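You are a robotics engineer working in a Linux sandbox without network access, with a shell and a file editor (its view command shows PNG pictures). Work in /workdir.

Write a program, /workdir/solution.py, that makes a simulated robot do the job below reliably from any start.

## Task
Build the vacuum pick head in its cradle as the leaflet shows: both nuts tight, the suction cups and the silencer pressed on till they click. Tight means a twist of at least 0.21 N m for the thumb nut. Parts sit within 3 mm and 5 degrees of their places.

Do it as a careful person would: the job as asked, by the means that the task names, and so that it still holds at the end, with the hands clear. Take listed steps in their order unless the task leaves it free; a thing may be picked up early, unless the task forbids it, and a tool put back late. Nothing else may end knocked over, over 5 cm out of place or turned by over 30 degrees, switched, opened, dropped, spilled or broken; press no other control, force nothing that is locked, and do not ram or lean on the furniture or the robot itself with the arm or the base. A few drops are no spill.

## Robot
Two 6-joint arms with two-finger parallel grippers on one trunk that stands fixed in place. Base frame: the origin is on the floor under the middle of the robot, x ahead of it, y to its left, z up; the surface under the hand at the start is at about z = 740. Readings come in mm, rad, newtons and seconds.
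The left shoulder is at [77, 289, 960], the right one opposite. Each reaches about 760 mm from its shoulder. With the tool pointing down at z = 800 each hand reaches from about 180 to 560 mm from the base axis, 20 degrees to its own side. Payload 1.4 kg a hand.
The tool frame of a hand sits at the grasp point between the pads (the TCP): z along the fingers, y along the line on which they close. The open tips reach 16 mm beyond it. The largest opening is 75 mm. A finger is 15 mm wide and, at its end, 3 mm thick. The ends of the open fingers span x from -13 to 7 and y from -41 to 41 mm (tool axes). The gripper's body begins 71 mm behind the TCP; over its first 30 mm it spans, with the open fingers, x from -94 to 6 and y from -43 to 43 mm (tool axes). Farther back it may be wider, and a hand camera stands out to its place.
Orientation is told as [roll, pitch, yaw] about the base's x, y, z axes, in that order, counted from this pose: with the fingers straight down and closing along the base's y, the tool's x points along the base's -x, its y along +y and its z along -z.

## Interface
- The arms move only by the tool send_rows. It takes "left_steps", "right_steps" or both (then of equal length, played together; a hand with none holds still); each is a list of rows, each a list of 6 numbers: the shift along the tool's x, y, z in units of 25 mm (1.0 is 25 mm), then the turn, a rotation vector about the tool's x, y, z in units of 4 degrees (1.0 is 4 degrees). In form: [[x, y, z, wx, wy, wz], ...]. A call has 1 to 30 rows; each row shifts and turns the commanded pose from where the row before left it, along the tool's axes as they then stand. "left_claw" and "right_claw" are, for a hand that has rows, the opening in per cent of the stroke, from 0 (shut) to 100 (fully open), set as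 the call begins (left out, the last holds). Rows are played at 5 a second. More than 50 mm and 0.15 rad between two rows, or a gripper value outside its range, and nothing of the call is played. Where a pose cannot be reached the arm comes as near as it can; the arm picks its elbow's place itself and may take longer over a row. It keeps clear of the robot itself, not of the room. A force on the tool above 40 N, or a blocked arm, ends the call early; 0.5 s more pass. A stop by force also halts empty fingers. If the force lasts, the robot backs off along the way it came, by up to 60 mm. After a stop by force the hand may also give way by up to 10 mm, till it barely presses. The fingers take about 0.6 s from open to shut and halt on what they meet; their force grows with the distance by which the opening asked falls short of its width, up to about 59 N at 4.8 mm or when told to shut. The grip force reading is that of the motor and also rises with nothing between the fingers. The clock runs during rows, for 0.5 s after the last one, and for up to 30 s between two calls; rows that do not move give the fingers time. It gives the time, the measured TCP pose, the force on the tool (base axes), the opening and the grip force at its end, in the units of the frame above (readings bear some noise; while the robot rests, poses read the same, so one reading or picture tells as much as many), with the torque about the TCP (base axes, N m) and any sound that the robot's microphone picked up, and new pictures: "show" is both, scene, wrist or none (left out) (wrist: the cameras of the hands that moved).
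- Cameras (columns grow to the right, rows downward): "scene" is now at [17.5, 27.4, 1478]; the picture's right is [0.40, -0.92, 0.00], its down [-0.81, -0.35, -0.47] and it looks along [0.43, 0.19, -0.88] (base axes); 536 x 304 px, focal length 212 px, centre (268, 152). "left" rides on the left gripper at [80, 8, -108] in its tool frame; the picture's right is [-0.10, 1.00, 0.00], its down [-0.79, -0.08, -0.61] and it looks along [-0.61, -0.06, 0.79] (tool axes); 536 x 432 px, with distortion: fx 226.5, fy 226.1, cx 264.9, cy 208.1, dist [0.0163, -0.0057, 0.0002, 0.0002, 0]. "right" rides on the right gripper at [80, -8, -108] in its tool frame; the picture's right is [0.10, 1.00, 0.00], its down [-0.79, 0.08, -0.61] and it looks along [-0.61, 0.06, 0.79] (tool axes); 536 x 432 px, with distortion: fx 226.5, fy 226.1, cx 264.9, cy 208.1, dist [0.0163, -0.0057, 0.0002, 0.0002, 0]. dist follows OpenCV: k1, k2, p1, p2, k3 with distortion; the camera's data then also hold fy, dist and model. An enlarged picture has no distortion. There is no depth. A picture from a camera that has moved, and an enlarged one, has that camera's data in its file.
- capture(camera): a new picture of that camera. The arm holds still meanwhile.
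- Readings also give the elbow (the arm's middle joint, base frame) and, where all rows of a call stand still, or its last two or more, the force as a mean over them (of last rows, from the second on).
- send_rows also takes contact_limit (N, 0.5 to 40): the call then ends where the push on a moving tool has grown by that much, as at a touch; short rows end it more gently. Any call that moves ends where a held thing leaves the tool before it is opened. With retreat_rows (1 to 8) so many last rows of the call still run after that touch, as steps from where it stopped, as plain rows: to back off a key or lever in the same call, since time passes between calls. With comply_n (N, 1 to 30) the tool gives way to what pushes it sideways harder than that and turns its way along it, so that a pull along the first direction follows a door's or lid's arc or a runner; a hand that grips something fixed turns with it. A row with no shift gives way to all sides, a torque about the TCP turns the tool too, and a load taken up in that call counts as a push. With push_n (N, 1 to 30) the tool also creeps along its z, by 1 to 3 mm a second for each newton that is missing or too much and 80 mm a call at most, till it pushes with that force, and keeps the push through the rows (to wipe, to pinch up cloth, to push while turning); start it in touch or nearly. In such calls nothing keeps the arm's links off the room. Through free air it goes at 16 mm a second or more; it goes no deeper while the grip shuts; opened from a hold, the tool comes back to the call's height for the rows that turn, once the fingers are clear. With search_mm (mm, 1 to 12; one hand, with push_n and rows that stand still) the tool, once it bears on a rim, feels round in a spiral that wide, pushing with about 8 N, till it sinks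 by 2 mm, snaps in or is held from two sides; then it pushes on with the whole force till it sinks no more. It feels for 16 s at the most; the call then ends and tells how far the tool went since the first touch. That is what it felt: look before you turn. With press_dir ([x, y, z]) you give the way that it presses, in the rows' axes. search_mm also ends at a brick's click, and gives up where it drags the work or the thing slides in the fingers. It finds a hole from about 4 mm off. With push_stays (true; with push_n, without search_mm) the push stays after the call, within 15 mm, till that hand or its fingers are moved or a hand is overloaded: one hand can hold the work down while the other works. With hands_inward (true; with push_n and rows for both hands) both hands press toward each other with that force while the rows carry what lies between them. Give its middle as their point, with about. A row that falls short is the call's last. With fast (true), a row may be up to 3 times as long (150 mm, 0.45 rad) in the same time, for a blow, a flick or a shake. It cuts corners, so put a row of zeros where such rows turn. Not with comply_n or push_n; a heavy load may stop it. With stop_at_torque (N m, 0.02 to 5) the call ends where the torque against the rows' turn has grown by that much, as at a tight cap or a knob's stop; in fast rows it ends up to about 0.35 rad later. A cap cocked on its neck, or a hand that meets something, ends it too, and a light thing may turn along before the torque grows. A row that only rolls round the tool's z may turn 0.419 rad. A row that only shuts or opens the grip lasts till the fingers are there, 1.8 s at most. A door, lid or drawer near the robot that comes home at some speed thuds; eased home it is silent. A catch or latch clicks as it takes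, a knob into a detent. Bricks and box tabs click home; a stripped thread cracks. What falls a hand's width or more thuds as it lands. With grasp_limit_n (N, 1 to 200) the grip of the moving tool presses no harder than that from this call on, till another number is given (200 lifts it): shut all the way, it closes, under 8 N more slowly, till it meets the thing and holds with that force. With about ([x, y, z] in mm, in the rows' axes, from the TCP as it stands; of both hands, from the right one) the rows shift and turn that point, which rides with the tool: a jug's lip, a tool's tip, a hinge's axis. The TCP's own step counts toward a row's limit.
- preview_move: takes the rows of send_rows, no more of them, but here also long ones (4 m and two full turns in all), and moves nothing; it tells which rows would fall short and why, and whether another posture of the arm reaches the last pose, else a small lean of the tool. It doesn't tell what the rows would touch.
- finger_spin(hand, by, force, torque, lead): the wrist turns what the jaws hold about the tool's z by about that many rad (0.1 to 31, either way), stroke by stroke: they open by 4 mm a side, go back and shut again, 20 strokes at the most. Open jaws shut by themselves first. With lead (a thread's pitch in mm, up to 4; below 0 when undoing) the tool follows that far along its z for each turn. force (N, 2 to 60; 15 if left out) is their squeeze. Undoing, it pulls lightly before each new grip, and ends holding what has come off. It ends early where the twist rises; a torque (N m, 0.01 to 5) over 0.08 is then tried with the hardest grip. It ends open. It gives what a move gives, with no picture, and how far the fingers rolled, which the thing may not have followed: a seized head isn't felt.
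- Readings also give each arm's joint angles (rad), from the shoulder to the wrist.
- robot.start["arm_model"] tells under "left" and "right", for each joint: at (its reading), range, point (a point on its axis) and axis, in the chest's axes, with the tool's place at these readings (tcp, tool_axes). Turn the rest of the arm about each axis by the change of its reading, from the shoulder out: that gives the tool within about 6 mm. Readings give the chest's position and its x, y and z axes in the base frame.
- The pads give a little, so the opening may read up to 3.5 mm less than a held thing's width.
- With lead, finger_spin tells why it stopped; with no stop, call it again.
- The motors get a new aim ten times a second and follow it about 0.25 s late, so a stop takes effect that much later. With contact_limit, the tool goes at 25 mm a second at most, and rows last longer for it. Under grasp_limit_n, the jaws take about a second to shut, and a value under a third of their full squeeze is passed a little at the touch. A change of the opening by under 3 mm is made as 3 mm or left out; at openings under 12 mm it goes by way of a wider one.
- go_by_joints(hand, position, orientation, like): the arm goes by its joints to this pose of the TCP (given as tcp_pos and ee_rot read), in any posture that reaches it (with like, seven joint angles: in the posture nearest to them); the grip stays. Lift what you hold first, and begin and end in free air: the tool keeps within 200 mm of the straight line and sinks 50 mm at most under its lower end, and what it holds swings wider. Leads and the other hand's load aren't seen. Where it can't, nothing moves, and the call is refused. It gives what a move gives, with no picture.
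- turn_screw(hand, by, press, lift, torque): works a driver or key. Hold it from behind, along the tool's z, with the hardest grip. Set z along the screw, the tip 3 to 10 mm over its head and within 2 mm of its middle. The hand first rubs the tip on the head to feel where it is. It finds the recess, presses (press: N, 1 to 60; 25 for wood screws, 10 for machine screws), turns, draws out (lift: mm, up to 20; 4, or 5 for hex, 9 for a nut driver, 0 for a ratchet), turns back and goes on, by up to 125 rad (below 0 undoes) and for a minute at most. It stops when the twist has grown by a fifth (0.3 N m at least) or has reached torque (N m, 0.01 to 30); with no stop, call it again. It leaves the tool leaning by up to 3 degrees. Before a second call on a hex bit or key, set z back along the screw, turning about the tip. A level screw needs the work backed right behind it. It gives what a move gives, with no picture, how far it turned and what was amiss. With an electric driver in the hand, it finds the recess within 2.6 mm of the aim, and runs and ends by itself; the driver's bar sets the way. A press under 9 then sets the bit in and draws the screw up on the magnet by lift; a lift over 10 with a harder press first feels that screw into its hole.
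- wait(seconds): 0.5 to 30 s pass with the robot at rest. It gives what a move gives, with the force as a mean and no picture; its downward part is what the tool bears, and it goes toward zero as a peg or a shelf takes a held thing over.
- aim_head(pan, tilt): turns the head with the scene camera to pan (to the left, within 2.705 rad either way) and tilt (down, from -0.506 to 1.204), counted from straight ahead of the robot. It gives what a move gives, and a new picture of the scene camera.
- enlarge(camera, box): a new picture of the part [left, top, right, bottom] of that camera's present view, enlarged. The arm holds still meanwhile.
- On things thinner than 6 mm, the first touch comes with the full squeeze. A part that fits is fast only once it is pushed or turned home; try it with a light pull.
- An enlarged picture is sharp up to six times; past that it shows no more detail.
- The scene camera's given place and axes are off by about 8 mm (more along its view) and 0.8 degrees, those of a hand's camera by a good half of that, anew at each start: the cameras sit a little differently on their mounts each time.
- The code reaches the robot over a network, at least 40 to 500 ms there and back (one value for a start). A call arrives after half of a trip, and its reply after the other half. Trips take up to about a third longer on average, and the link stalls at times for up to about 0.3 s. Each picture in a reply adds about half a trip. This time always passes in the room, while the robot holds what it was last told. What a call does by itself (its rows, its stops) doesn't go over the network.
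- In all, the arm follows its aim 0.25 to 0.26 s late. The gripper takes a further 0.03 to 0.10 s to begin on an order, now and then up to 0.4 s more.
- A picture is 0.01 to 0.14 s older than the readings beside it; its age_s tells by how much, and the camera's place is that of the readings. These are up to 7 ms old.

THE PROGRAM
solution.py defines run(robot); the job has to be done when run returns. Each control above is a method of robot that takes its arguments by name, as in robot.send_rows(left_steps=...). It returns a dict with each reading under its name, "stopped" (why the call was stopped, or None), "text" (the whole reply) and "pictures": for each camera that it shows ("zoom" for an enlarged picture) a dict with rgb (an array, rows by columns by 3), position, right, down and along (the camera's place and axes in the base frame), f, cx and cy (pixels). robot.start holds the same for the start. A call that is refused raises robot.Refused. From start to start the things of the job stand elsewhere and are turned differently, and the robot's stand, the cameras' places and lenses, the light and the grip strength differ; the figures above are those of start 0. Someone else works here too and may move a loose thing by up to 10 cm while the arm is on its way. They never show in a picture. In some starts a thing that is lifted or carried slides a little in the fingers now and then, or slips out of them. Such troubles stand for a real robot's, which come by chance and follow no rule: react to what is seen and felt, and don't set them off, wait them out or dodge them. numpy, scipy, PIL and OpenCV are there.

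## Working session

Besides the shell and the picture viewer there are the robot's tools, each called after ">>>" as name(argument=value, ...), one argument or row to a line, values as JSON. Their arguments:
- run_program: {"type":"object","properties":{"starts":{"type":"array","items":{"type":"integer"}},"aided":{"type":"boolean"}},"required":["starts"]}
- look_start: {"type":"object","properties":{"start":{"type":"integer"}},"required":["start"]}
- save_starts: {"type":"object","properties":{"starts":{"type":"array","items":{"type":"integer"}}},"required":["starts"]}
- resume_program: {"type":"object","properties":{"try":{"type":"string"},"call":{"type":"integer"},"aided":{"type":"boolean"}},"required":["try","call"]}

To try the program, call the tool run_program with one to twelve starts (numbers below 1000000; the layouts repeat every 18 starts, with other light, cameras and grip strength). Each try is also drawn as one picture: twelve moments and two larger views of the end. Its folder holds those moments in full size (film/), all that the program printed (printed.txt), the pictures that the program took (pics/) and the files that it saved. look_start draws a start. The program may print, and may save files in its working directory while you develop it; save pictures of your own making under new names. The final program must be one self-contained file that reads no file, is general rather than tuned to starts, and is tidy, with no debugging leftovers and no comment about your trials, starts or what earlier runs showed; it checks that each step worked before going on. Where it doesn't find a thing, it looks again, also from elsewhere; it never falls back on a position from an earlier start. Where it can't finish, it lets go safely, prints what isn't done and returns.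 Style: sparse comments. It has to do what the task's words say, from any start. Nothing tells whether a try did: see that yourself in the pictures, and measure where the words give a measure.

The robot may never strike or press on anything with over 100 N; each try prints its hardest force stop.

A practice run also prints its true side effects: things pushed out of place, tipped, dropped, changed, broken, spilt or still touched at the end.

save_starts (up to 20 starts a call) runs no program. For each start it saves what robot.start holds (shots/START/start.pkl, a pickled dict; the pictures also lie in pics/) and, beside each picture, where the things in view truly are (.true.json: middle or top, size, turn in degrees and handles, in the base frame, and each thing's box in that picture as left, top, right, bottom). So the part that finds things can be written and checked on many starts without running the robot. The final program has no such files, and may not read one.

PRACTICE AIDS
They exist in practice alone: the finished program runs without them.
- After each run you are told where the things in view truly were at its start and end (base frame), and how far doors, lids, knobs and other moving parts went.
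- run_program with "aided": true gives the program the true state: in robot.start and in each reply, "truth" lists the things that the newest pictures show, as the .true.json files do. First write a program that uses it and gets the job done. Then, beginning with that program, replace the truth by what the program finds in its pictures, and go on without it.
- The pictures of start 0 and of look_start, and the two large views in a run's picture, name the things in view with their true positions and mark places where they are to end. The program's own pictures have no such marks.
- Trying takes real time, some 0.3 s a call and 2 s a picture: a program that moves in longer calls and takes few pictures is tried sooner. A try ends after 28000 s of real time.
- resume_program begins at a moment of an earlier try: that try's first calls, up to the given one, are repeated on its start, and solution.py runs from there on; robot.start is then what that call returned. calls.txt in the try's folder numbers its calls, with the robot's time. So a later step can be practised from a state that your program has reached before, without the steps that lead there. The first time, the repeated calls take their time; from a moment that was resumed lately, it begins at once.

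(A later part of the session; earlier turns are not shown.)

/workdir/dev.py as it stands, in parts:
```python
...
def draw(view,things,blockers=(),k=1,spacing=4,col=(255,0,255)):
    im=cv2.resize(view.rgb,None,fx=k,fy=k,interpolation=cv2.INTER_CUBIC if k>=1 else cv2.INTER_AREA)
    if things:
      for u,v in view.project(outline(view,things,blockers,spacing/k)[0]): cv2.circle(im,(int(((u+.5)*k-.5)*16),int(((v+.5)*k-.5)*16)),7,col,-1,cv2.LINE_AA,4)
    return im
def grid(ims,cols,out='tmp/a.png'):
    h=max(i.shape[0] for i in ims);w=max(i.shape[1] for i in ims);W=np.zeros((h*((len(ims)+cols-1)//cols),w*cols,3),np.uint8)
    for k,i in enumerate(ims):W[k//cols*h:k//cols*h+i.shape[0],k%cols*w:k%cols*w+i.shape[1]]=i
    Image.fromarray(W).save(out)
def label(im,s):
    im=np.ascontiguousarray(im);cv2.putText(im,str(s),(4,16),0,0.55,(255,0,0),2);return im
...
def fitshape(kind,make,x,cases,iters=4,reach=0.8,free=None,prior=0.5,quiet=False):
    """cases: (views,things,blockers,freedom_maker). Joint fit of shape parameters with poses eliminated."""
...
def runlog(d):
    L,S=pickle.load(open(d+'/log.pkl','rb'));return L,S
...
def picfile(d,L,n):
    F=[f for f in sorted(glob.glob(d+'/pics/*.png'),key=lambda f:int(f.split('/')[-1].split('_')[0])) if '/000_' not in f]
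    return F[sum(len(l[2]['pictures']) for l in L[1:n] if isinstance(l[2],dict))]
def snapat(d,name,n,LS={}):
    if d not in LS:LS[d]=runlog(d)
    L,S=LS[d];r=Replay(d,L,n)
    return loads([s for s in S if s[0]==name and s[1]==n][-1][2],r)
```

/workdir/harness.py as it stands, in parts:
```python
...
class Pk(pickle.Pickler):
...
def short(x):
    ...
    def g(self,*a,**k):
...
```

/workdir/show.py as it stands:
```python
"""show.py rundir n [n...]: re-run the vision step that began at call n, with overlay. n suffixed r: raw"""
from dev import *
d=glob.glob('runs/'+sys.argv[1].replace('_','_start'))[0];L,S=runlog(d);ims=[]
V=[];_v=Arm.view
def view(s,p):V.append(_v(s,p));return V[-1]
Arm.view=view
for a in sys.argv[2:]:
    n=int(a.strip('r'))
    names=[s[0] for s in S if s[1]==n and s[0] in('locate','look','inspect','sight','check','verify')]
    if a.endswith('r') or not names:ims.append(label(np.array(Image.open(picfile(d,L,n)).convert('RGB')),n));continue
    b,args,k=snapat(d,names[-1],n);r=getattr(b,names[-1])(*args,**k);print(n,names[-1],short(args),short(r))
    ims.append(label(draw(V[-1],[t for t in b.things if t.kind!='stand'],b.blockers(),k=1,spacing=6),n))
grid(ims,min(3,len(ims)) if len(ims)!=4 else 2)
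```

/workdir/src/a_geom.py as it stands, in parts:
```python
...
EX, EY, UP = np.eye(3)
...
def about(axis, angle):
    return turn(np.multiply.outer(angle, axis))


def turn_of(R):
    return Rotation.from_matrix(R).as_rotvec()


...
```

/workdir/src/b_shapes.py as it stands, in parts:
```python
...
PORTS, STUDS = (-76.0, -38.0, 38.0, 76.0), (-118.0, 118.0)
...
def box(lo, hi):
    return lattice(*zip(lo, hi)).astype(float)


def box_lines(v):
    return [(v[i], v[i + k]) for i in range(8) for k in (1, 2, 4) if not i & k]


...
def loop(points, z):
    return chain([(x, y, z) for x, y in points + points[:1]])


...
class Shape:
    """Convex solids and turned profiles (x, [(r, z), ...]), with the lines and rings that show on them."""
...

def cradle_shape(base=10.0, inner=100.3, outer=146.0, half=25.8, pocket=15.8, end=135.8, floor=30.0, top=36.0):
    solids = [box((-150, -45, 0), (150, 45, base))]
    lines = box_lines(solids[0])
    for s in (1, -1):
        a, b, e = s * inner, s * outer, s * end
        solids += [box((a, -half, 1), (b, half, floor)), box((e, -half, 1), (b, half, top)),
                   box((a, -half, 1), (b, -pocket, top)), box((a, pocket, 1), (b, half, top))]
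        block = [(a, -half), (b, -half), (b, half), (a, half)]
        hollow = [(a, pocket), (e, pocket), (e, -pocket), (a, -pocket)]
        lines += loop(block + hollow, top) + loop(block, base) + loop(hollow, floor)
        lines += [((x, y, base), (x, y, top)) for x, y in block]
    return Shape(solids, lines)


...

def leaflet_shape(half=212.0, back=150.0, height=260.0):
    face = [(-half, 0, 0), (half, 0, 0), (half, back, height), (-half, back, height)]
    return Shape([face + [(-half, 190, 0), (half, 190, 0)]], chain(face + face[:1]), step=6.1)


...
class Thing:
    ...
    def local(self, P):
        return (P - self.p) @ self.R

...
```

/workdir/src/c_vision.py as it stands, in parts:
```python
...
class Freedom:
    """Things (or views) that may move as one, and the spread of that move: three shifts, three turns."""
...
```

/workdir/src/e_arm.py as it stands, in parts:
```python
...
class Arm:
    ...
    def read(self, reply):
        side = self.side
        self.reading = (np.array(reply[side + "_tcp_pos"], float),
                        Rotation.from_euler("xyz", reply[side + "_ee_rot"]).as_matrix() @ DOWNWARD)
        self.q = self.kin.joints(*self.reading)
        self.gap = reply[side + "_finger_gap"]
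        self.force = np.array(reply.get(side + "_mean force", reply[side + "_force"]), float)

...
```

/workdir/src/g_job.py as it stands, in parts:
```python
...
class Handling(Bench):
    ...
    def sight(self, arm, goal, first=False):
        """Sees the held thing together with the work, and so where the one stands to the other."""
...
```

>>> run_program(
  starts=[0,2,9],
  aided=true,
)

```text
start 0: the program ran to its end; ended at 51 s after 22 calls; force stops 0; side effects: none; picture: runs/016_start0/film.png
truly, at the start (base frame, mm): build cradle middle [401.0, 290.0, 764.0], turned -176.0 degrees; carrier bar middle [400.0, 405.0, 782.0], turned 0.0 degrees; vacuum manifold middle [400.0, 480.0, 758.0], turned 0.0 degrees; clamp plate middle [400.0, 555.0, 759.0], turned 0.0 degrees; bronze filter middle [297.0, -184.0, 751.0], turned -43.0 degrees; cup stem middle [534.0, 110.0, 770.0], turned -61.0 degrees; bronze filter middle [450.0, -27.0, 751.0], turned 81.0 degrees; cup stem middle [544.0, 144.0, 770.0], turned -159.0 degrees; bronze filter middle [284.0, -142.0, 751.0], turned -58.0 degrees; cup stem middle [478.0, 63.0, 770.0], turned 165.0 degrees; bronze filter middle [313.0, -65.0, 751.0], turned -93.0 degrees; cup stem middle [422.0, 83.0, 770.0], turned 42.0 degrees; venturi cartridge middle [546.0, -142.0, 769.0], turned -9.0 degrees; suction cup middle [332.0, 37.0, 758.0], turned 96.0 degrees; suction cup middle [326.0, -129.0, 758.0], turned -148.0 degrees; suction cup middle [400.0, -36.0, 758.0], turned -79.0 degrees
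truly, at the end (base frame, mm): build cradle middle [401.0, 290.0, 764.0], turned -176.0 degrees; carrier bar middle [399.0, 398.0, 782.0], turned -1.0 degrees; vacuum manifold middle [400.0, 480.0, 758.0], turned 0.0 degrees; clamp plate middle [400.0, 555.0, 759.0], turned 0.0 degrees; cup stem middle [534.0, 110.0, 770.0], turned -61.0 degrees; cup stem middle [544.0, 144.0, 770.0], turned -159.0 degrees; cup stem middle [478.0, 63.0, 770.0], turned 165.0 degrees; venturi cartridge middle [546.0, -142.0, 769.0], turned -9.0 degrees; suction cup middle [326.0, -129.0, 758.0], turned -148.0 degrees; suction cup middle [400.0, -36.0, 758.0], turned -79.0 degrees; suction cup middle [366.0, -157.0, 758.0], turned -79.0 degrees; thumb nut middle [288.0, -4.0, 754.0], turned 73.0 degrees; thumb nut middle [273.0, -86.0, 754.0], turned 66.0 degrees; kit board middle [400.0, 200.0, 747.0], turned -90.0 degrees; head leaflet middle [695.0, 218.0, 873.0], turned -92.0 degrees; box leaflet middle [884.0, -265.0, 1493.0], turned -90.0 degrees

start 2: the program ran to its end; ended at 94 s after 63 calls; force stops 0; side effects: head carrier is still touched; picture: runs/016_start2/film.png
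truly, at the start (base frame, mm): build cradle middle [420.0, 250.0, 764.0], turned -90.0 degrees; carrier bar middle [400.0, 455.0, 782.0], turned 0.0 degrees; vacuum manifold middle [400.0, 530.0, 758.0], turned 0.0 degrees; clamp plate middle [400.0, 605.0, 759.0], turned 0.0 degrees; bronze filter middle [306.0, -20.0, 751.0], turned 164.0 degrees; cup stem middle [505.0, 292.0, 770.0], turned -135.0 degrees; bronze filter middle [334.0, -82.0, 751.0], turned 85.0 degrees; cup stem middle [494.0, 200.0, 770.0], turned -90.0 degrees; bronze filter middle [400.0, -72.0, 751.0], turned 57.0 degrees; cup stem middle [482.0, -50.0, 770.0], turned 7.0 degrees; bronze filter middle [295.0, 67.0, 751.0], turned -105.0 degrees; cup stem middle [337.0, 127.0, 770.0], turned 53.0 degrees; venturi cartridge middle [575.0, -83.0, 763.0], turned -127.0 degrees; suction cup middle [467.0, 22.0, 758.0], turned -1.0 degrees; suction cup middle [385.0, -111.0, 758.0], turned 135.0 degrees; suction cup middle [282.0, -147.0, 758.0], turned 115.0 degrees
truly, at the end (base frame, mm): build cradle middle [420.0, 250.0, 764.0], turned -90.0 degrees; carrier bar middle [409.0, 252.0, 806.0], turned -91.0 degrees; clamp plate middle [400.0, 605.0, 759.0], turned 0.0 degrees; cup stem middle [505.0, 292.0, 770.0], turned -135.0 degrees; cup stem middle [494.0, 200.0, 770.0], turned -90.0 degrees; cup stem middle [337.0, 127.0, 770.0], turned 53.0 degrees; thumb nut middle [288.0, -70.0, 754.0], turned -107.0 degrees; thumb nut middle [333.0, -151.0, 754.0], turned 139.0 degrees; kit board middle [400.0, 250.0, 747.0], turned -90.0 degrees; head leaflet middle [697.0, 229.0, 873.0], turned -95.0 degrees; blue t-shirt middle [581.0, -301.0, 762.0], its own corners (two of the hem, then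 the upper outer ends) [[740.0, -410.0, 780.0], [471.0, -401.0, 774.0], [424.0, -278.0, 760.0], [719.0, -255.0, 776.0]], the middle of its top edge [546.0, -176.0, 784.0], 23% lying open

start 9: the program ran to its end; ended at 88 s after 57 calls; force stops 0; side effects: head carrier is still touched; picture: runs/016_start9/film.png
truly, at the start (base frame, mm): build cradle middle [370.0, 250.0, 764.0], turned -90.0 degrees; carrier bar middle [350.0, 455.0, 782.0], turned 0.0 degrees; vacuum manifold middle [350.0, 530.0, 758.0], turned 0.0 degrees; clamp plate middle [350.0, 605.0, 759.0], turned 0.0 degrees; bronze filter middle [255.0, 49.0, 751.0], turned 84.0 degrees; cup stem middle [501.0, -4.0, 770.0], turned -135.0 degrees; bronze filter middle [251.0, -114.0, 751.0], turned 116.0 degrees; cup stem middle [481.0, 220.0, 770.0], turned 173.0 degrees; bronze filter middle [332.0, -22.0, 751.0], turned -33.0 degrees; cup stem middle [438.0, 272.0, 770.0], turned -113.0 degrees; bronze filter middle [302.0, 61.0, 751.0], turned 116.0 degrees; cup stem middle [290.0, 129.0, 770.0], turned -128.0 degrees; venturi cartridge middle [429.0, -120.0, 769.0], turned -58.0 degrees; suction cup middle [417.0, -40.0, 758.0], turned 70.0 degrees; suction cup middle [262.0, 86.0, 758.0], turned -94.0 degrees; suction cup middle [240.0, -69.0, 758.0], turned -45.0 degrees
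truly, at the end (base frame, mm): build cradle middle [370.0, 250.0, 764.0], turned -90.0 degrees; carrier bar middle [370.0, 255.0, 804.0], turned -90.0 degrees; vacuum manifold middle [350.0, 530.0, 758.0], turned 0.0 degrees; clamp plate middle [350.0, 605.0, 759.0], turned 0.0 degrees; cup stem middle [481.0, 220.0, 770.0], turned 173.0 degrees; cup stem middle [438.0, 272.0, 770.0], turned -113.0 degrees; cup stem middle [290.0, 129.0, 770.0], turned -128.0 degrees; venturi cartridge middle [429.0, -120.0, 769.0], turned -58.0 degrees; suction cup middle [417.0, -40.0, 758.0], turned 70.0 degrees; suction cup middle [262.0, 86.0, 758.0], turned -94.0 degrees; suction cup middle [240.0, -69.0, 758.0], turned -45.0 degrees; suction cup middle [335.0, 19.0, 758.0], turned 117.0 degrees; silencer middle [250.0, -148.0, 759.0], turned -172.0 degrees; thumb nut middle [254.0, 6.0, 754.0], turned -75.0 degrees; thumb nut middle [307.0, -114.0, 754.0], turned 19.0 degrees; kit board middle [350.0, 250.0, 747.0], turned -90.0 degrees
```

```bash
cd /workdir; tail -6 tmp/top.txt; cat > lg.sh <<'E'
grep -Ev "^ *$| travel |inspect \(. v| fingers | transfer |^\['stand${3:+|$3}" runs/${1%_*}_start${1#*_}/printed.txt | sed 's/ -> / >/; s/ R / /g' | cut -c1-${W:-190} | sed -n "${2:-1,\$}p"
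E
W=330 sh lg.sh 016_0 '' ' reach '
```

```text
  PID USER      PR  NI    VIRT    RES    SHR S  %CPU  %MEM     TIME+ COMMAND
    1 root      10 -10   67484  15168  10128 S   0.0   0.4   0:17.84 process_a+
    2 root      20   0       0      0      0 S   0.0   0.0   0:00.00 kthreadd
    3 root      20   0       0      0      0 S   0.0   0.0   0:00.00 pool_work+
    4 root       0 -20       0      0      0 I   0.0   0.0   0:00.00 kworker/R+
    5 root       0 -20       0      0      0 I   0.0   0.0   0:00.00 kworker/R+
 15-15 locate (L) >v0.84  
 17-17 locate (L) >v0.85  
 18-18 look (L bar[417.7,407.5,743.0]/0.9) >0.97  
14-22 pick (L bar[416.3,406.4,795.5] g0) >!the left arm was stopped: stopped in row 7 (left hand): the held thing left the tool; the commanded pose is now the measured one  
Traceback (most recent call last):
  File "solution.py", line 1501, in harness
    try:f(r)
        ~^^^
  File "solution.py", line 1520, in job
    b.pick(arm,thing,grip);R=b.bring(arm,goal,grip,depth+2.5)
    ~~~~~~^^^^^^^^^^^^^^^^
  File "solution.py", line 1489, in g
    try:r=f(self,*a,**k);return r
          ~^^^^^^^^^^^^^
  File "solution.py", line 1357, in pick
    arm.glide(arm.line(p + lift * UP, R, 10))
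    ~~~~~~~~~^^^^^^^^^^^^^^^^^^^^^^^^^^^^^^^^
  File "solution.py", line 981, in glide
    raise Failed(f"the {self.side} arm was stopped: {self.stopped}")
<run_path>.Failed: the left arm was stopped: stopped in row 7 (left hand): the held thing left the tool; the commanded pose is now the measured one
real 95 cpu 28
```

```bash
cd /workdir; sh lg.sh 016_2 '5,30'; sh lg.sh 016_9 '5,24'; sed -i 's/    ims.append(label(draw(V\[-1\].*/    for v in V:ims.append(label(draw(v,[t for t in b.things if t.kind!="stand"],b.blockers(),k=K,spacing=6),n))/; s/^    n=int(a.strip(.r.))/    n=int(a.strip("r"));V.clear()/; s/^Arm.view=view/Arm.view=view;K=float(os.environ.get("K",1));_f=Bench.from_above\ndef fa(s,*a):V.append(_f(s,*a));return V[-1]\nBench.from_above=fa/' show.py
```

```text
 21-22 reach ([398.5,455.9,771.4] 1.20 100) >1.10 [0.5,-0.3,-0.8] 
 25-25 inspect (L) >0.89  
14-25 pick (L bar[395.8,454.8,796.3]/2.2 g0) >  3s
 27-27 locate (L) >v0.90  
 28-29 sight (L bar[417.3,250.3,762.0] True) >(0.68 0.66) off [2.8,-8.2,35.4] miss 12.21 grip [-0.4,0.3,23.5] [-1.2,0.2,-57.3] 
 30-32 reach ([417.0,251.2,794.0] 1.00 100 4 2) >1.54 [1.3,-0.6,-0.7] 
 33-34 sight (L bar[417.3,250.3,762.0]) >(0.57 0.64) off [0.3,1.9,6.5] miss 2.81 grip [-0.2,0.2,24.1] [-1.9,0.5,-57.3] 
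 35-37 reach ([417.0,251.3,794.6] 1.00 100 4 2) >2.64 [-2.4,0.1,-0.1] 
 38-39 sight (L bar[417.3,250.3,762.0]) >(0.66 0.69) off [-0.2,-3.1,8.5] miss 3.53 grip [-0.2,0.2,24.2] [-1.6,0.5,-57.3] 
26-39 bring (L bar[417.3,250.3,762.0] g0 8.50) >R  
   fed [0.8,-3.9,8.5] bar[413.4,249.5,770.5]/1.0 [0.4,1.2,8.9] []
 42-43 sight (L bar[417.3,250.3,762.0]) >(0.67 0.69) off [-1.0,-7.3,9.0] miss 8.05 grip [-0.1,0.2,24.4] [-1.5,0.5,-57.3] 
   fed [-0.4,-6.4,8.2] bar[411.0,250.8,770.2]/1.2 [1.6,-0.3,7.6] []
 46-47 sight (L bar[417.3,250.3,762.0]) >(0.68 0.71) off [-1.7,-10.0,10.7] miss 11.14 grip [-0.1,0.2,24.8] [-1.4,0.4,-57.3] 
   fed [-0.3,-6.5,7.7] bar[410.8,250.7,769.7]/1.2 [-1.8,1.2,7.5] []
 50-51 sight (L bar[417.3,250.3,762.0]) >(0.77 0.68) off [-1.2,-12.0,8.8] miss 13.71 grip [-0.0,0.3,24.6] [-1.7,-0.0,-57.3] 
   fed [-1.0,-5.3,8.2] bar[412.1,251.3,770.2]/1.0 [-3.5,0.7,7.9] []
 54-55 sight (L bar[417.3,250.3,762.0]) >(0.82 0.76) off [-0.7,-10.8,11.1] miss 12.44 grip [-0.1,0.3,24.4] [-1.5,0.0,-57.3] 
   fed [-1.5,-8.7,8.6] bar[408.7,251.9,770.6]/1.5 [-5.4,1.1,7.5] []
 58-59 sight (L bar[417.3,250.3,762.0]) >(0.78 0.67) off [-2.1,-13.9,10.7] miss 15.56 grip [-0.1,0.3,24.4] [-1.5,-0.2,-57.3] 
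   fed [-1.0,-7.1,8.6] bar[410.2,251.3,770.6]/1.1 [-1.4,0.7,8.6] []
 62-63 sight (L bar[417.3,250.3,762.0]) >(0.80 0.70) off [-1.1,-12.7,10.4] miss 14.61 grip [-0.2,0.3,24.3] [-1.4,-0.2,-57.3] 
40-63 insert (L bar[417.3,250.3,762.0] 6) >False  
NOT SEATED
real 197 cpu 35
 22-23 reach ([347.0,460.4,769.8] 1.20 100) >1.01 [0.1,0.8,0.4] 
 26-26 inspect (L) >0.91  
14-26 pick (L bar[347.3,459.8,797.9]/2.1 g0) >  
 28-28 locate (L) >v0.89  
 29-30 sight (L bar[362.9,254.4,762.0] True) >(0.86 0.76) off [3.9,1.8,32.3] miss 4.71 grip [0.4,0.1,23.0] [-0.4,0.3,-57.3] 
 31-31 reach ([362.7,254.2,793.5] 1.00 100 4 2) >0.72 [-0.4,0.4,0.0] 
 32-33 sight (L bar[362.9,254.4,762.0]) >(0.86 0.74) off [-0.7,0.6,9.2] miss 1.19 grip [0.3,0.1,22.5] [-0.6,0.3,-57.3] 
27-33 bring (L bar[362.9,254.4,762.0] g0 8.50) >R  
   fed [-0.7,2.4,4.3] bar[360.5,253.7,766.3] [1.0,-2.8,6.2] []
 36-37 sight (L bar[362.9,254.4,762.0]) >(0.86 0.77) off [-0.4,1.3,7.1] miss 1.65 grip [0.4,0.1,22.7] [-1.2,0.2,-57.3] 
   fed [-0.8,1.8,4.0] bar[361.1,253.6,766.0] [1.2,-3.9,4.3] []
 40-41 sight (L bar[362.9,254.4,762.0]) >(0.86 0.77) off [-0.5,1.8,9.0] miss 2.29 grip [0.5,0.1,22.2] [-1.7,0.1,-57.3] 
   fed [-0.7,2.1,4.8] bar[360.8,253.7,766.8] [-4.6,-1.7,8.1] []
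 44-45 sight (L bar[362.9,254.4,762.0]) >(0.84 0.76) off [-0.0,1.5,9.5] miss 2.29 grip [0.7,0.1,21.9] [-2.5,0.1,-57.2] 
   fed [-0.5,2.2,5.5] bar[360.8,253.9,767.5] [-0.5,-2.6,5.2] []
 48-49 sight (L bar[362.9,254.4,762.0]) >(0.85 0.77) off [0.3,1.4,9.3] miss 2.23 grip [0.9,0.1,21.9] [-3.4,0.1,-57.2] 
   fed [-0.2,2.0,5.2] bar[360.9,254.2,767.2] [-0.3,-3.5,5.4] []
 52-53 sight (L bar[362.9,254.4,762.0]) >(0.86 0.76) off [-0.4,2.0,9.9] miss 2.50 grip [1.0,0.1,21.6] [-4.0,0.1,-57.2] 
   fed [2.7,2.8,5.6] bar[360.1,257.2,767.6]/0.8 [-0.9,-2.3,8.0] []
 56-57 sight (L bar[362.9,254.4,762.0]) >(0.81 0.76) off [3.4,2.5,9.2] miss 4.33 grip [1.0,0.1,21.7] [-4.1,-0.1,-57.2] 
```

```bash
cd /workdir; export OMP_NUM_THREADS=1 OPENBLAS_NUM_THREADS=1; K=1.8 python show.py 016_9 18 32 27; python -c "
from dev import *
L,S=runlog('runs/016_start0')
for l in L[20:]:print(l[0],{k:v for k,v in l[1].items() if 'steps' not in k},[l[2][k] for k in ('t','left_tcp_pos','left_force','left_finger_gap','left_grip_force')],l[2]['text'].split('head pan')[1][:300])"
```

```text
18 look (L bar[347.2,460.4,743.8]) 0.96
32 sight (L bar[362.9,254.4,762.0]) (0.86 0.74)
send_rows {} [46.7, [401.1, 409.3, 768.8], [0.1, -0.4, 1.8], 43.9, 0.0] , tilt: [0.0, 1.1]
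send_rows {'grasp_limit_n': 200, 'left_claw': 0.0} [48.0, [400.4, 408.9, 768.2], [-2.2, -0.8, 2.7], 29.7, 59.1] , tilt: [0.0, 1.1]
send_rows {} [50.9, [398.9, 408.4, 820.7], [0.9, -0.2, -0.3], 0.0, 44.8] , tilt: [0.0, 1.1]
stopped in row 7 (left hand): the held thing left the tool; the commanded pose is now the measured one
```

View /workdir/tmp/a.png

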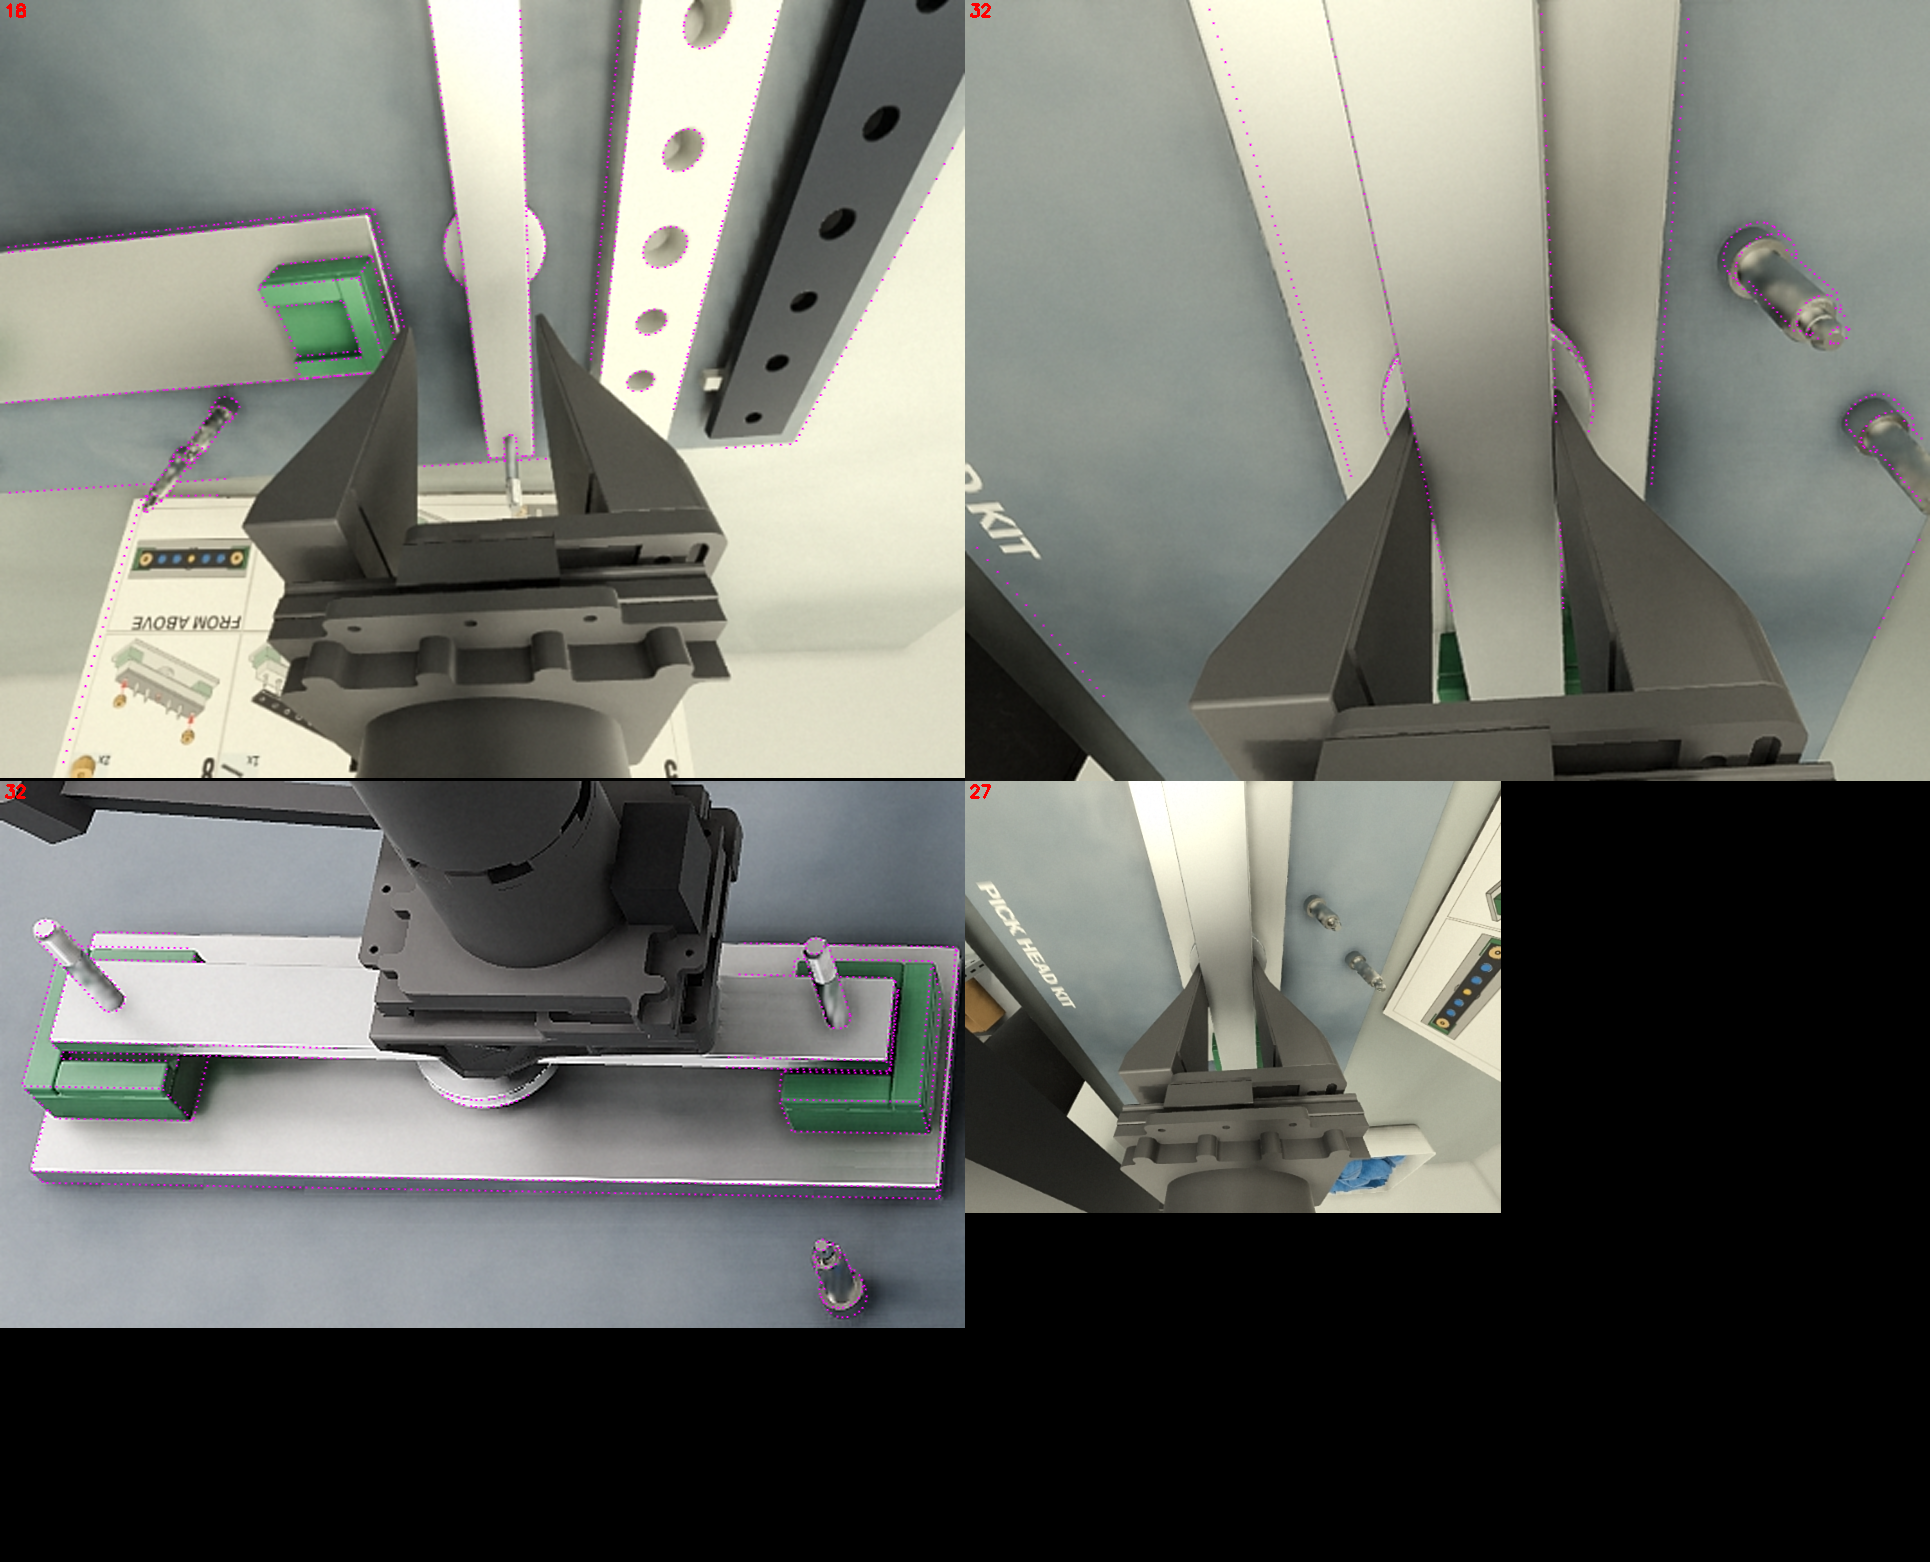

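```bash
cd /workdir; export OMP_NUM_THREADS=1 OPENBLAS_NUM_THREADS=1; cat > crop.py <<'E'
from dev import *
ims=[]
for a in sys.argv[1:]:
    r,n,x,y,w,k=a.split(',');d=glob.glob('runs/'+r.replace('_','_start'))[0];L,S=runlog(d);x,y,w,k=int(x),int(y),int(w),float(k)
    im=np.array(Image.open(picfile(d,L,int(n))).convert('RGB'))[y:y+w*3//4,x:x+w];ims.append(label(cv2.resize(im,None,fx=k,fy=k,interpolation=cv2.INTER_CUBIC),n))
grid(ims,min(len(ims),3) if len(ims)!=4 else 2)
E
python crop.py 016_9,32,180,130,160,4.5 016_2,33,180,130,160,4.5 016_9,33,376,80,160,4.5 016_9,33,0,70,160,4.5; ls runs/00[3-8]*/pics/*zoom.png | wc -l
```

```text
295
```

View /workdir/tmp/a.png

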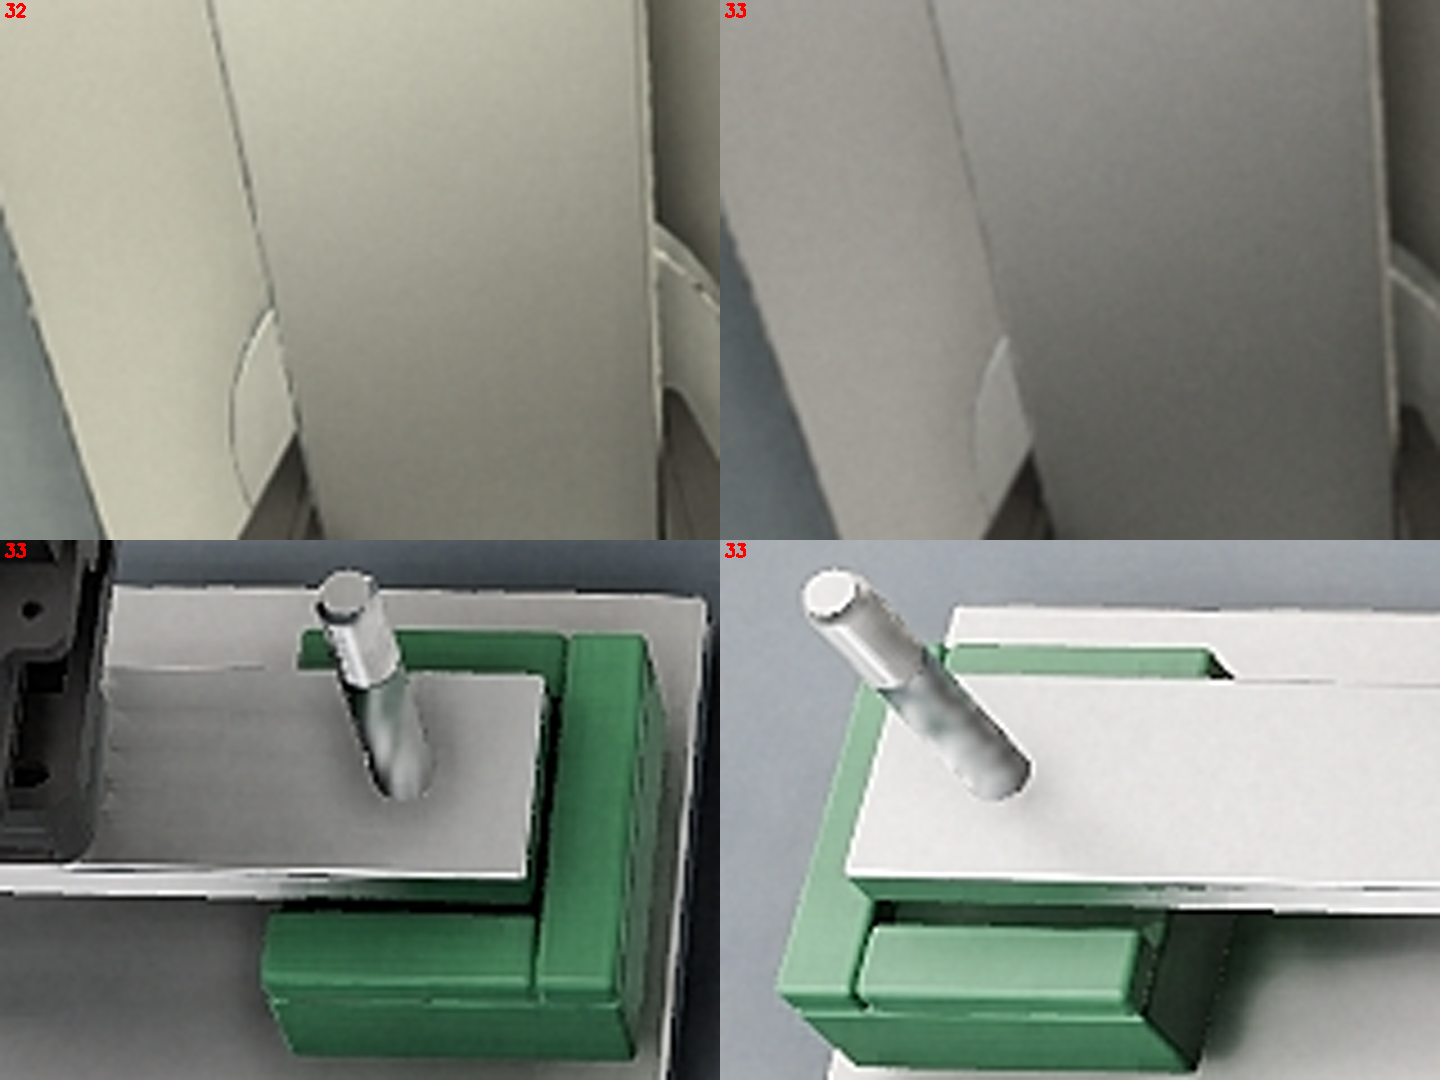

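```bash
cd /workdir; export OMP_NUM_THREADS=1 OPENBLAS_NUM_THREADS=1; python - <<'E'
s=open('src/b_shapes.py').read()
a=s.index('def cradle_shape');b=s.index('def leaflet_shape')
s=s[:a]+'''def cradle_shape(length=149.7, width=44.7, base=9.7, inner=100.3, outer=145.6, half=25.5, pocket=16.0, end=136.0,
                 floor=30.0, top=35.7):
    solids = [box((-length, -width, 0), (length, width, base))]
    lines = box_lines(solids[0])
    for s in (1, -1):
        a, b, e = s * inner, s * outer, s * end
        solids += [box((a, -half, 1), (b, half, floor)), box((e, -half, 1), (b, half, top)),
                   box((a, -half, 1), (b, -pocket, top)), box((a, pocket, 1), (b, half, top))]
        block = [(a, -half), (b, -half), (b, half), (a, half)]
        hollow = [(a, pocket), (e, pocket), (e, -pocket), (a, -pocket)]
        lines += loop(block + hollow, top) + loop(block, 10.2) + loop(hollow, floor)
        lines += [((x, y, base), (x, y, top)) for x, y in block]
    return Shape(solids, lines)


def bar_shape(length=134.7, half=14.7, under=14.3, top=21.7, boss=24.7, foot=5.7, stud=3.9, crown=2.7, chamfer=1.5):
    v = box((-length, -half, under), (length, half, top))
    studs = [(x, [(stud, top), (stud, 72 - chamfer), (crown, 72)]) for x in STUDS]
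    rings = [(0, boss, 0.3), (0, boss, foot)] + [(x, *ring) for x in STUDS for ring in ((stud, 22), (crown, 72))]
    return Shape([v], box_lines(v), studs + [(0, [(boss, 0), (boss, foot)])], rings)


'''+s[b:]
open('src/b_shapes.py','w').write(s)
E
cat > t25.py <<'E'
from dev import *
import dev,inspect as I
cases=[];_r=refine
def rf(v,t,b,f,*a):
    for k in (4,2):m=_r(v,t,b,f,k,5)
    cases.append((v,t,b,f));print(f'{m:.2f}',end=' ');return m
dev.refine=rf
for d in ('runs/016_start9','runs/016_start2'):
    L,S=runlog(d)
    for nm,n,_ in [s for s in S if s[0]=='sight'][:8]:
        b,a,k=snapat(d,nm,n);b.sight(*a);print(n,short(a[1].local(a[0].held.p)),short(a[0].grip[0]),[f.used.round(1).tolist() for f in cases[-1][3][::2]])
dev.refine=_r
xs={k:[p.default for p in I.signature(f).parameters.values()] for k,f in(('bar',bar_shape),('cradle',cradle_shape))}
for it in range(2):
  for k,f in(('bar',bar_shape),('cradle',cradle_shape)):xs[k]=fitshape(k,lambda x:f(*x),xs[k],cases,iters=2)
E
python t25.py
```

```text
0.83 29 [4.2,2.0,31.9] [0.5,0.0,23.1] [[0.0, 0.4, 0.9, 0.3, -0.0, -0.2], [0.1, 0.2, -0.2, -2.6, 0.3, -0.5]]
0.82 32 [-1.1,1.2,9.8] [0.2,-0.0,22.2] [[-0.3, 0.2, 0.7, 0.4, 0.0, -0.4], [-0.0, 0.1, -0.1, -1.9, 0.6, -0.3]]
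0.82 36 [-1.0,2.1,8.1] [0.3,0.0,22.1] [[-0.2, 0.1, 0.3, 0.2, -0.0, -0.1], [0.0, 0.1, -0.1, -1.9, 0.2, -0.4]]
0.82 40 [-0.7,2.0,9.1] [0.5,0.0,22.2] [[-0.1, 0.2, 0.4, 0.3, -0.0, -0.1], [0.0, 0.1, -0.2, -1.9, 0.3, -0.3]]
0.83 44 [-0.4,2.0,10.0] [0.6,0.0,21.7] [[-0.0, 0.1, 0.5, 0.3, -0.0, -0.2], [0.0, 0.1, -0.2, -2.1, 0.2, -0.4]]
0.83 48 [-0.1,1.9,9.8] [0.8,0.0,21.7] [[-0.1, 0.1, 0.2, 0.4, -0.0, -0.2], [0.0, 0.1, -0.1, -2.0, -0.2, -0.5]]
0.81 52 [-0.7,2.4,10.3] [0.9,0.0,21.4] [[-0.1, 0.2, 0.4, 0.3, -0.0, -0.2], [0.0, 0.1, -0.2, -2.1, 0.6, -0.4]]
0.82 56 [3.0,3.0,9.9] [0.9,0.1,21.4] [[-0.1, 0.1, 0.2, 0.2, 0.0, -0.1], [0.1, 0.1, -0.2, -2.2, 0.4, -0.3]]
0.70 28 [2.4,-8.0,35.2] [-0.5,0.3,23.6] [[-0.1, -0.2, 1.1, 0.2, 0.0, 0.3], [0.9, 0.6, -0.6, -0.8, 0.4, 0.0]]
0.69 33 [0.4,1.2,6.3] [-0.2,0.2,24.2] [[-0.0, -0.1, -0.6, -0.1, 0.0, -0.1], [0.8, 0.6, -0.5, -0.9, 0.7, 0.0]]
0.72 38 [-0.4,-2.7,7.6] [-0.1,0.2,24.7] [[-0.2, 0.0, -0.5, 0.1, 0.0, 0.1], [0.5, 0.3, -0.4, -1.2, 0.1, -0.1]]
0.78 42 [-0.6,-8.5,9.3] [-0.1,0.3,24.2] [[-0.0, -0.3, 0.0, 0.4, -0.0, -0.7], [0.5, 0.3, -0.4, -1.2, 0.6, 0.0]]
0.80 46 [-0.9,-11.8,11.9] [-0.2,0.2,24.1] [[0.1, -0.5, 0.2, 0.3, -0.0, -0.8], [0.6, 0.3, -0.4, -1.1, 0.5, 0.1]]
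0.74 50 [-1.1,-12.1,8.7] [-0.1,0.3,24.6] [[0.1, -0.3, 0.2, 0.4, -0.0, -0.7], [0.6, 0.3, -0.4, -0.6, 0.1, 0.2]]
0.78 54 [-0.6,-10.9,10.9] [-0.1,0.3,24.5] [[0.0, -0.1, 0.1, 0.0, -0.0, -0.3], [0.6, 0.3, -0.4, -1.0, 0.0, -0.0]]
0.74 58 [-2.0,-14.1,10.7] [-0.1,0.3,24.4] [[0.1, -0.1, 0.0, 0.2, -0.0, -0.3], [0.5, 0.3, -0.4, -0.7, 0.7, -0.0]]
bar [134.85, 14.78, 14.15, 21.71, 25.12, 6.19, 3.84, 2.95, 1.0] sd [0.03 0.02 0.11 0.09 0.06 0.13 0.01 0.04 1.41] match [0.69 0.78]
cradle [150.02, 44.79, 9.32, 100.79, 146.31, 25.75, 15.94, 136.65, 28.41, 34.27] sd [0.1  0.03 0.04 0.07 0.1  0.02 0.03 0.09 0.13 0.05] match [0.72 0.83]
bar [134.86, 14.79, 14.11, 21.69, 25.16, 6.32, 3.83, 2.98, 1.0] sd [0.03 0.02 0.11 0.09 0.06 0.14 0.01 0.04 1.41] match [0.77 0.86]
cradle [150.04, 44.81, 9.1, 100.89, 146.46, 25.89, 15.92, 136.74, 27.77, 33.83] sd [0.1  0.03 0.04 0.07 0.1  0.02 0.03 0.09 0.12 0.05] match [0.78 0.87]
```

```bash
cd /workdir; export OMP_NUM_THREADS=1 OPENBLAS_NUM_THREADS=1; cat > t26.py <<'E'
from dev import *
import dev
cases=[];_r=refine
def rf(v,t,b,f,*a):
    for k in (4,2):m=_r(v,t,b,f,k,5)
    cases.append((v,t,b,f));return m
dev.refine=rf
ims=[]
for d,n in (('runs/016_start9',56),('runs/016_start2',62)):
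    b,a,k=snapat(d,'sight',n);b.sight(*a);V,T,B,F=cases[-1];g=a[1]
    print('both',g.local(T[1].p),np.degrees(turn_of(T[1].R@g.R.T@about(UP,np.pi*(T[1].R[:,0]@g.R[:,0]<0)))))
    ims.append(draw(V[0],T,B,k=1.7,spacing=8))
    f=[Freedom([T[1]],T[1].p,[5,5,5,.03,.03,.03]),Freedom([V[1]],g.p,[3,3,10,.02,.02,.02])]
    for k in(3,1.5):m=_r(V[1:],T,B,f,k,6)
    print('scene',m,g.local(T[1].p),np.degrees(turn_of(T[1].R@g.R.T@about(UP,np.pi*(T[1].R[:,0]@g.R[:,0]<0)))),f[1].used,np.sqrt(np.diag(f[0].doubt)))
    ims.append(draw(V[1],T,B,k=2,spacing=8))
grid(ims,2)
E
python t26.py
```

```text
both [3.016 2.988 9.919] [-0.147  0.638 -0.064]
scene 0.8791946308724832 [ 2.76   3.783 12.184] [-0.989  1.665 -0.451] [-0.335 -0.174  0.219 -0.778  0.917 -0.314] [0.961 0.723 2.048 0.007 0.01  0.004]
both [ -0.881 -13.01   10.728] [-0.318  1.462 -1.032]
scene 0.7443181818181818 [ -0.548 -13.971  12.067] [-0.571  1.414 -1.303] [-0.177 -0.098  0.103 -0.26   0.165 -0.129] [1.252 0.841 2.292 0.009 0.011 0.005]
```

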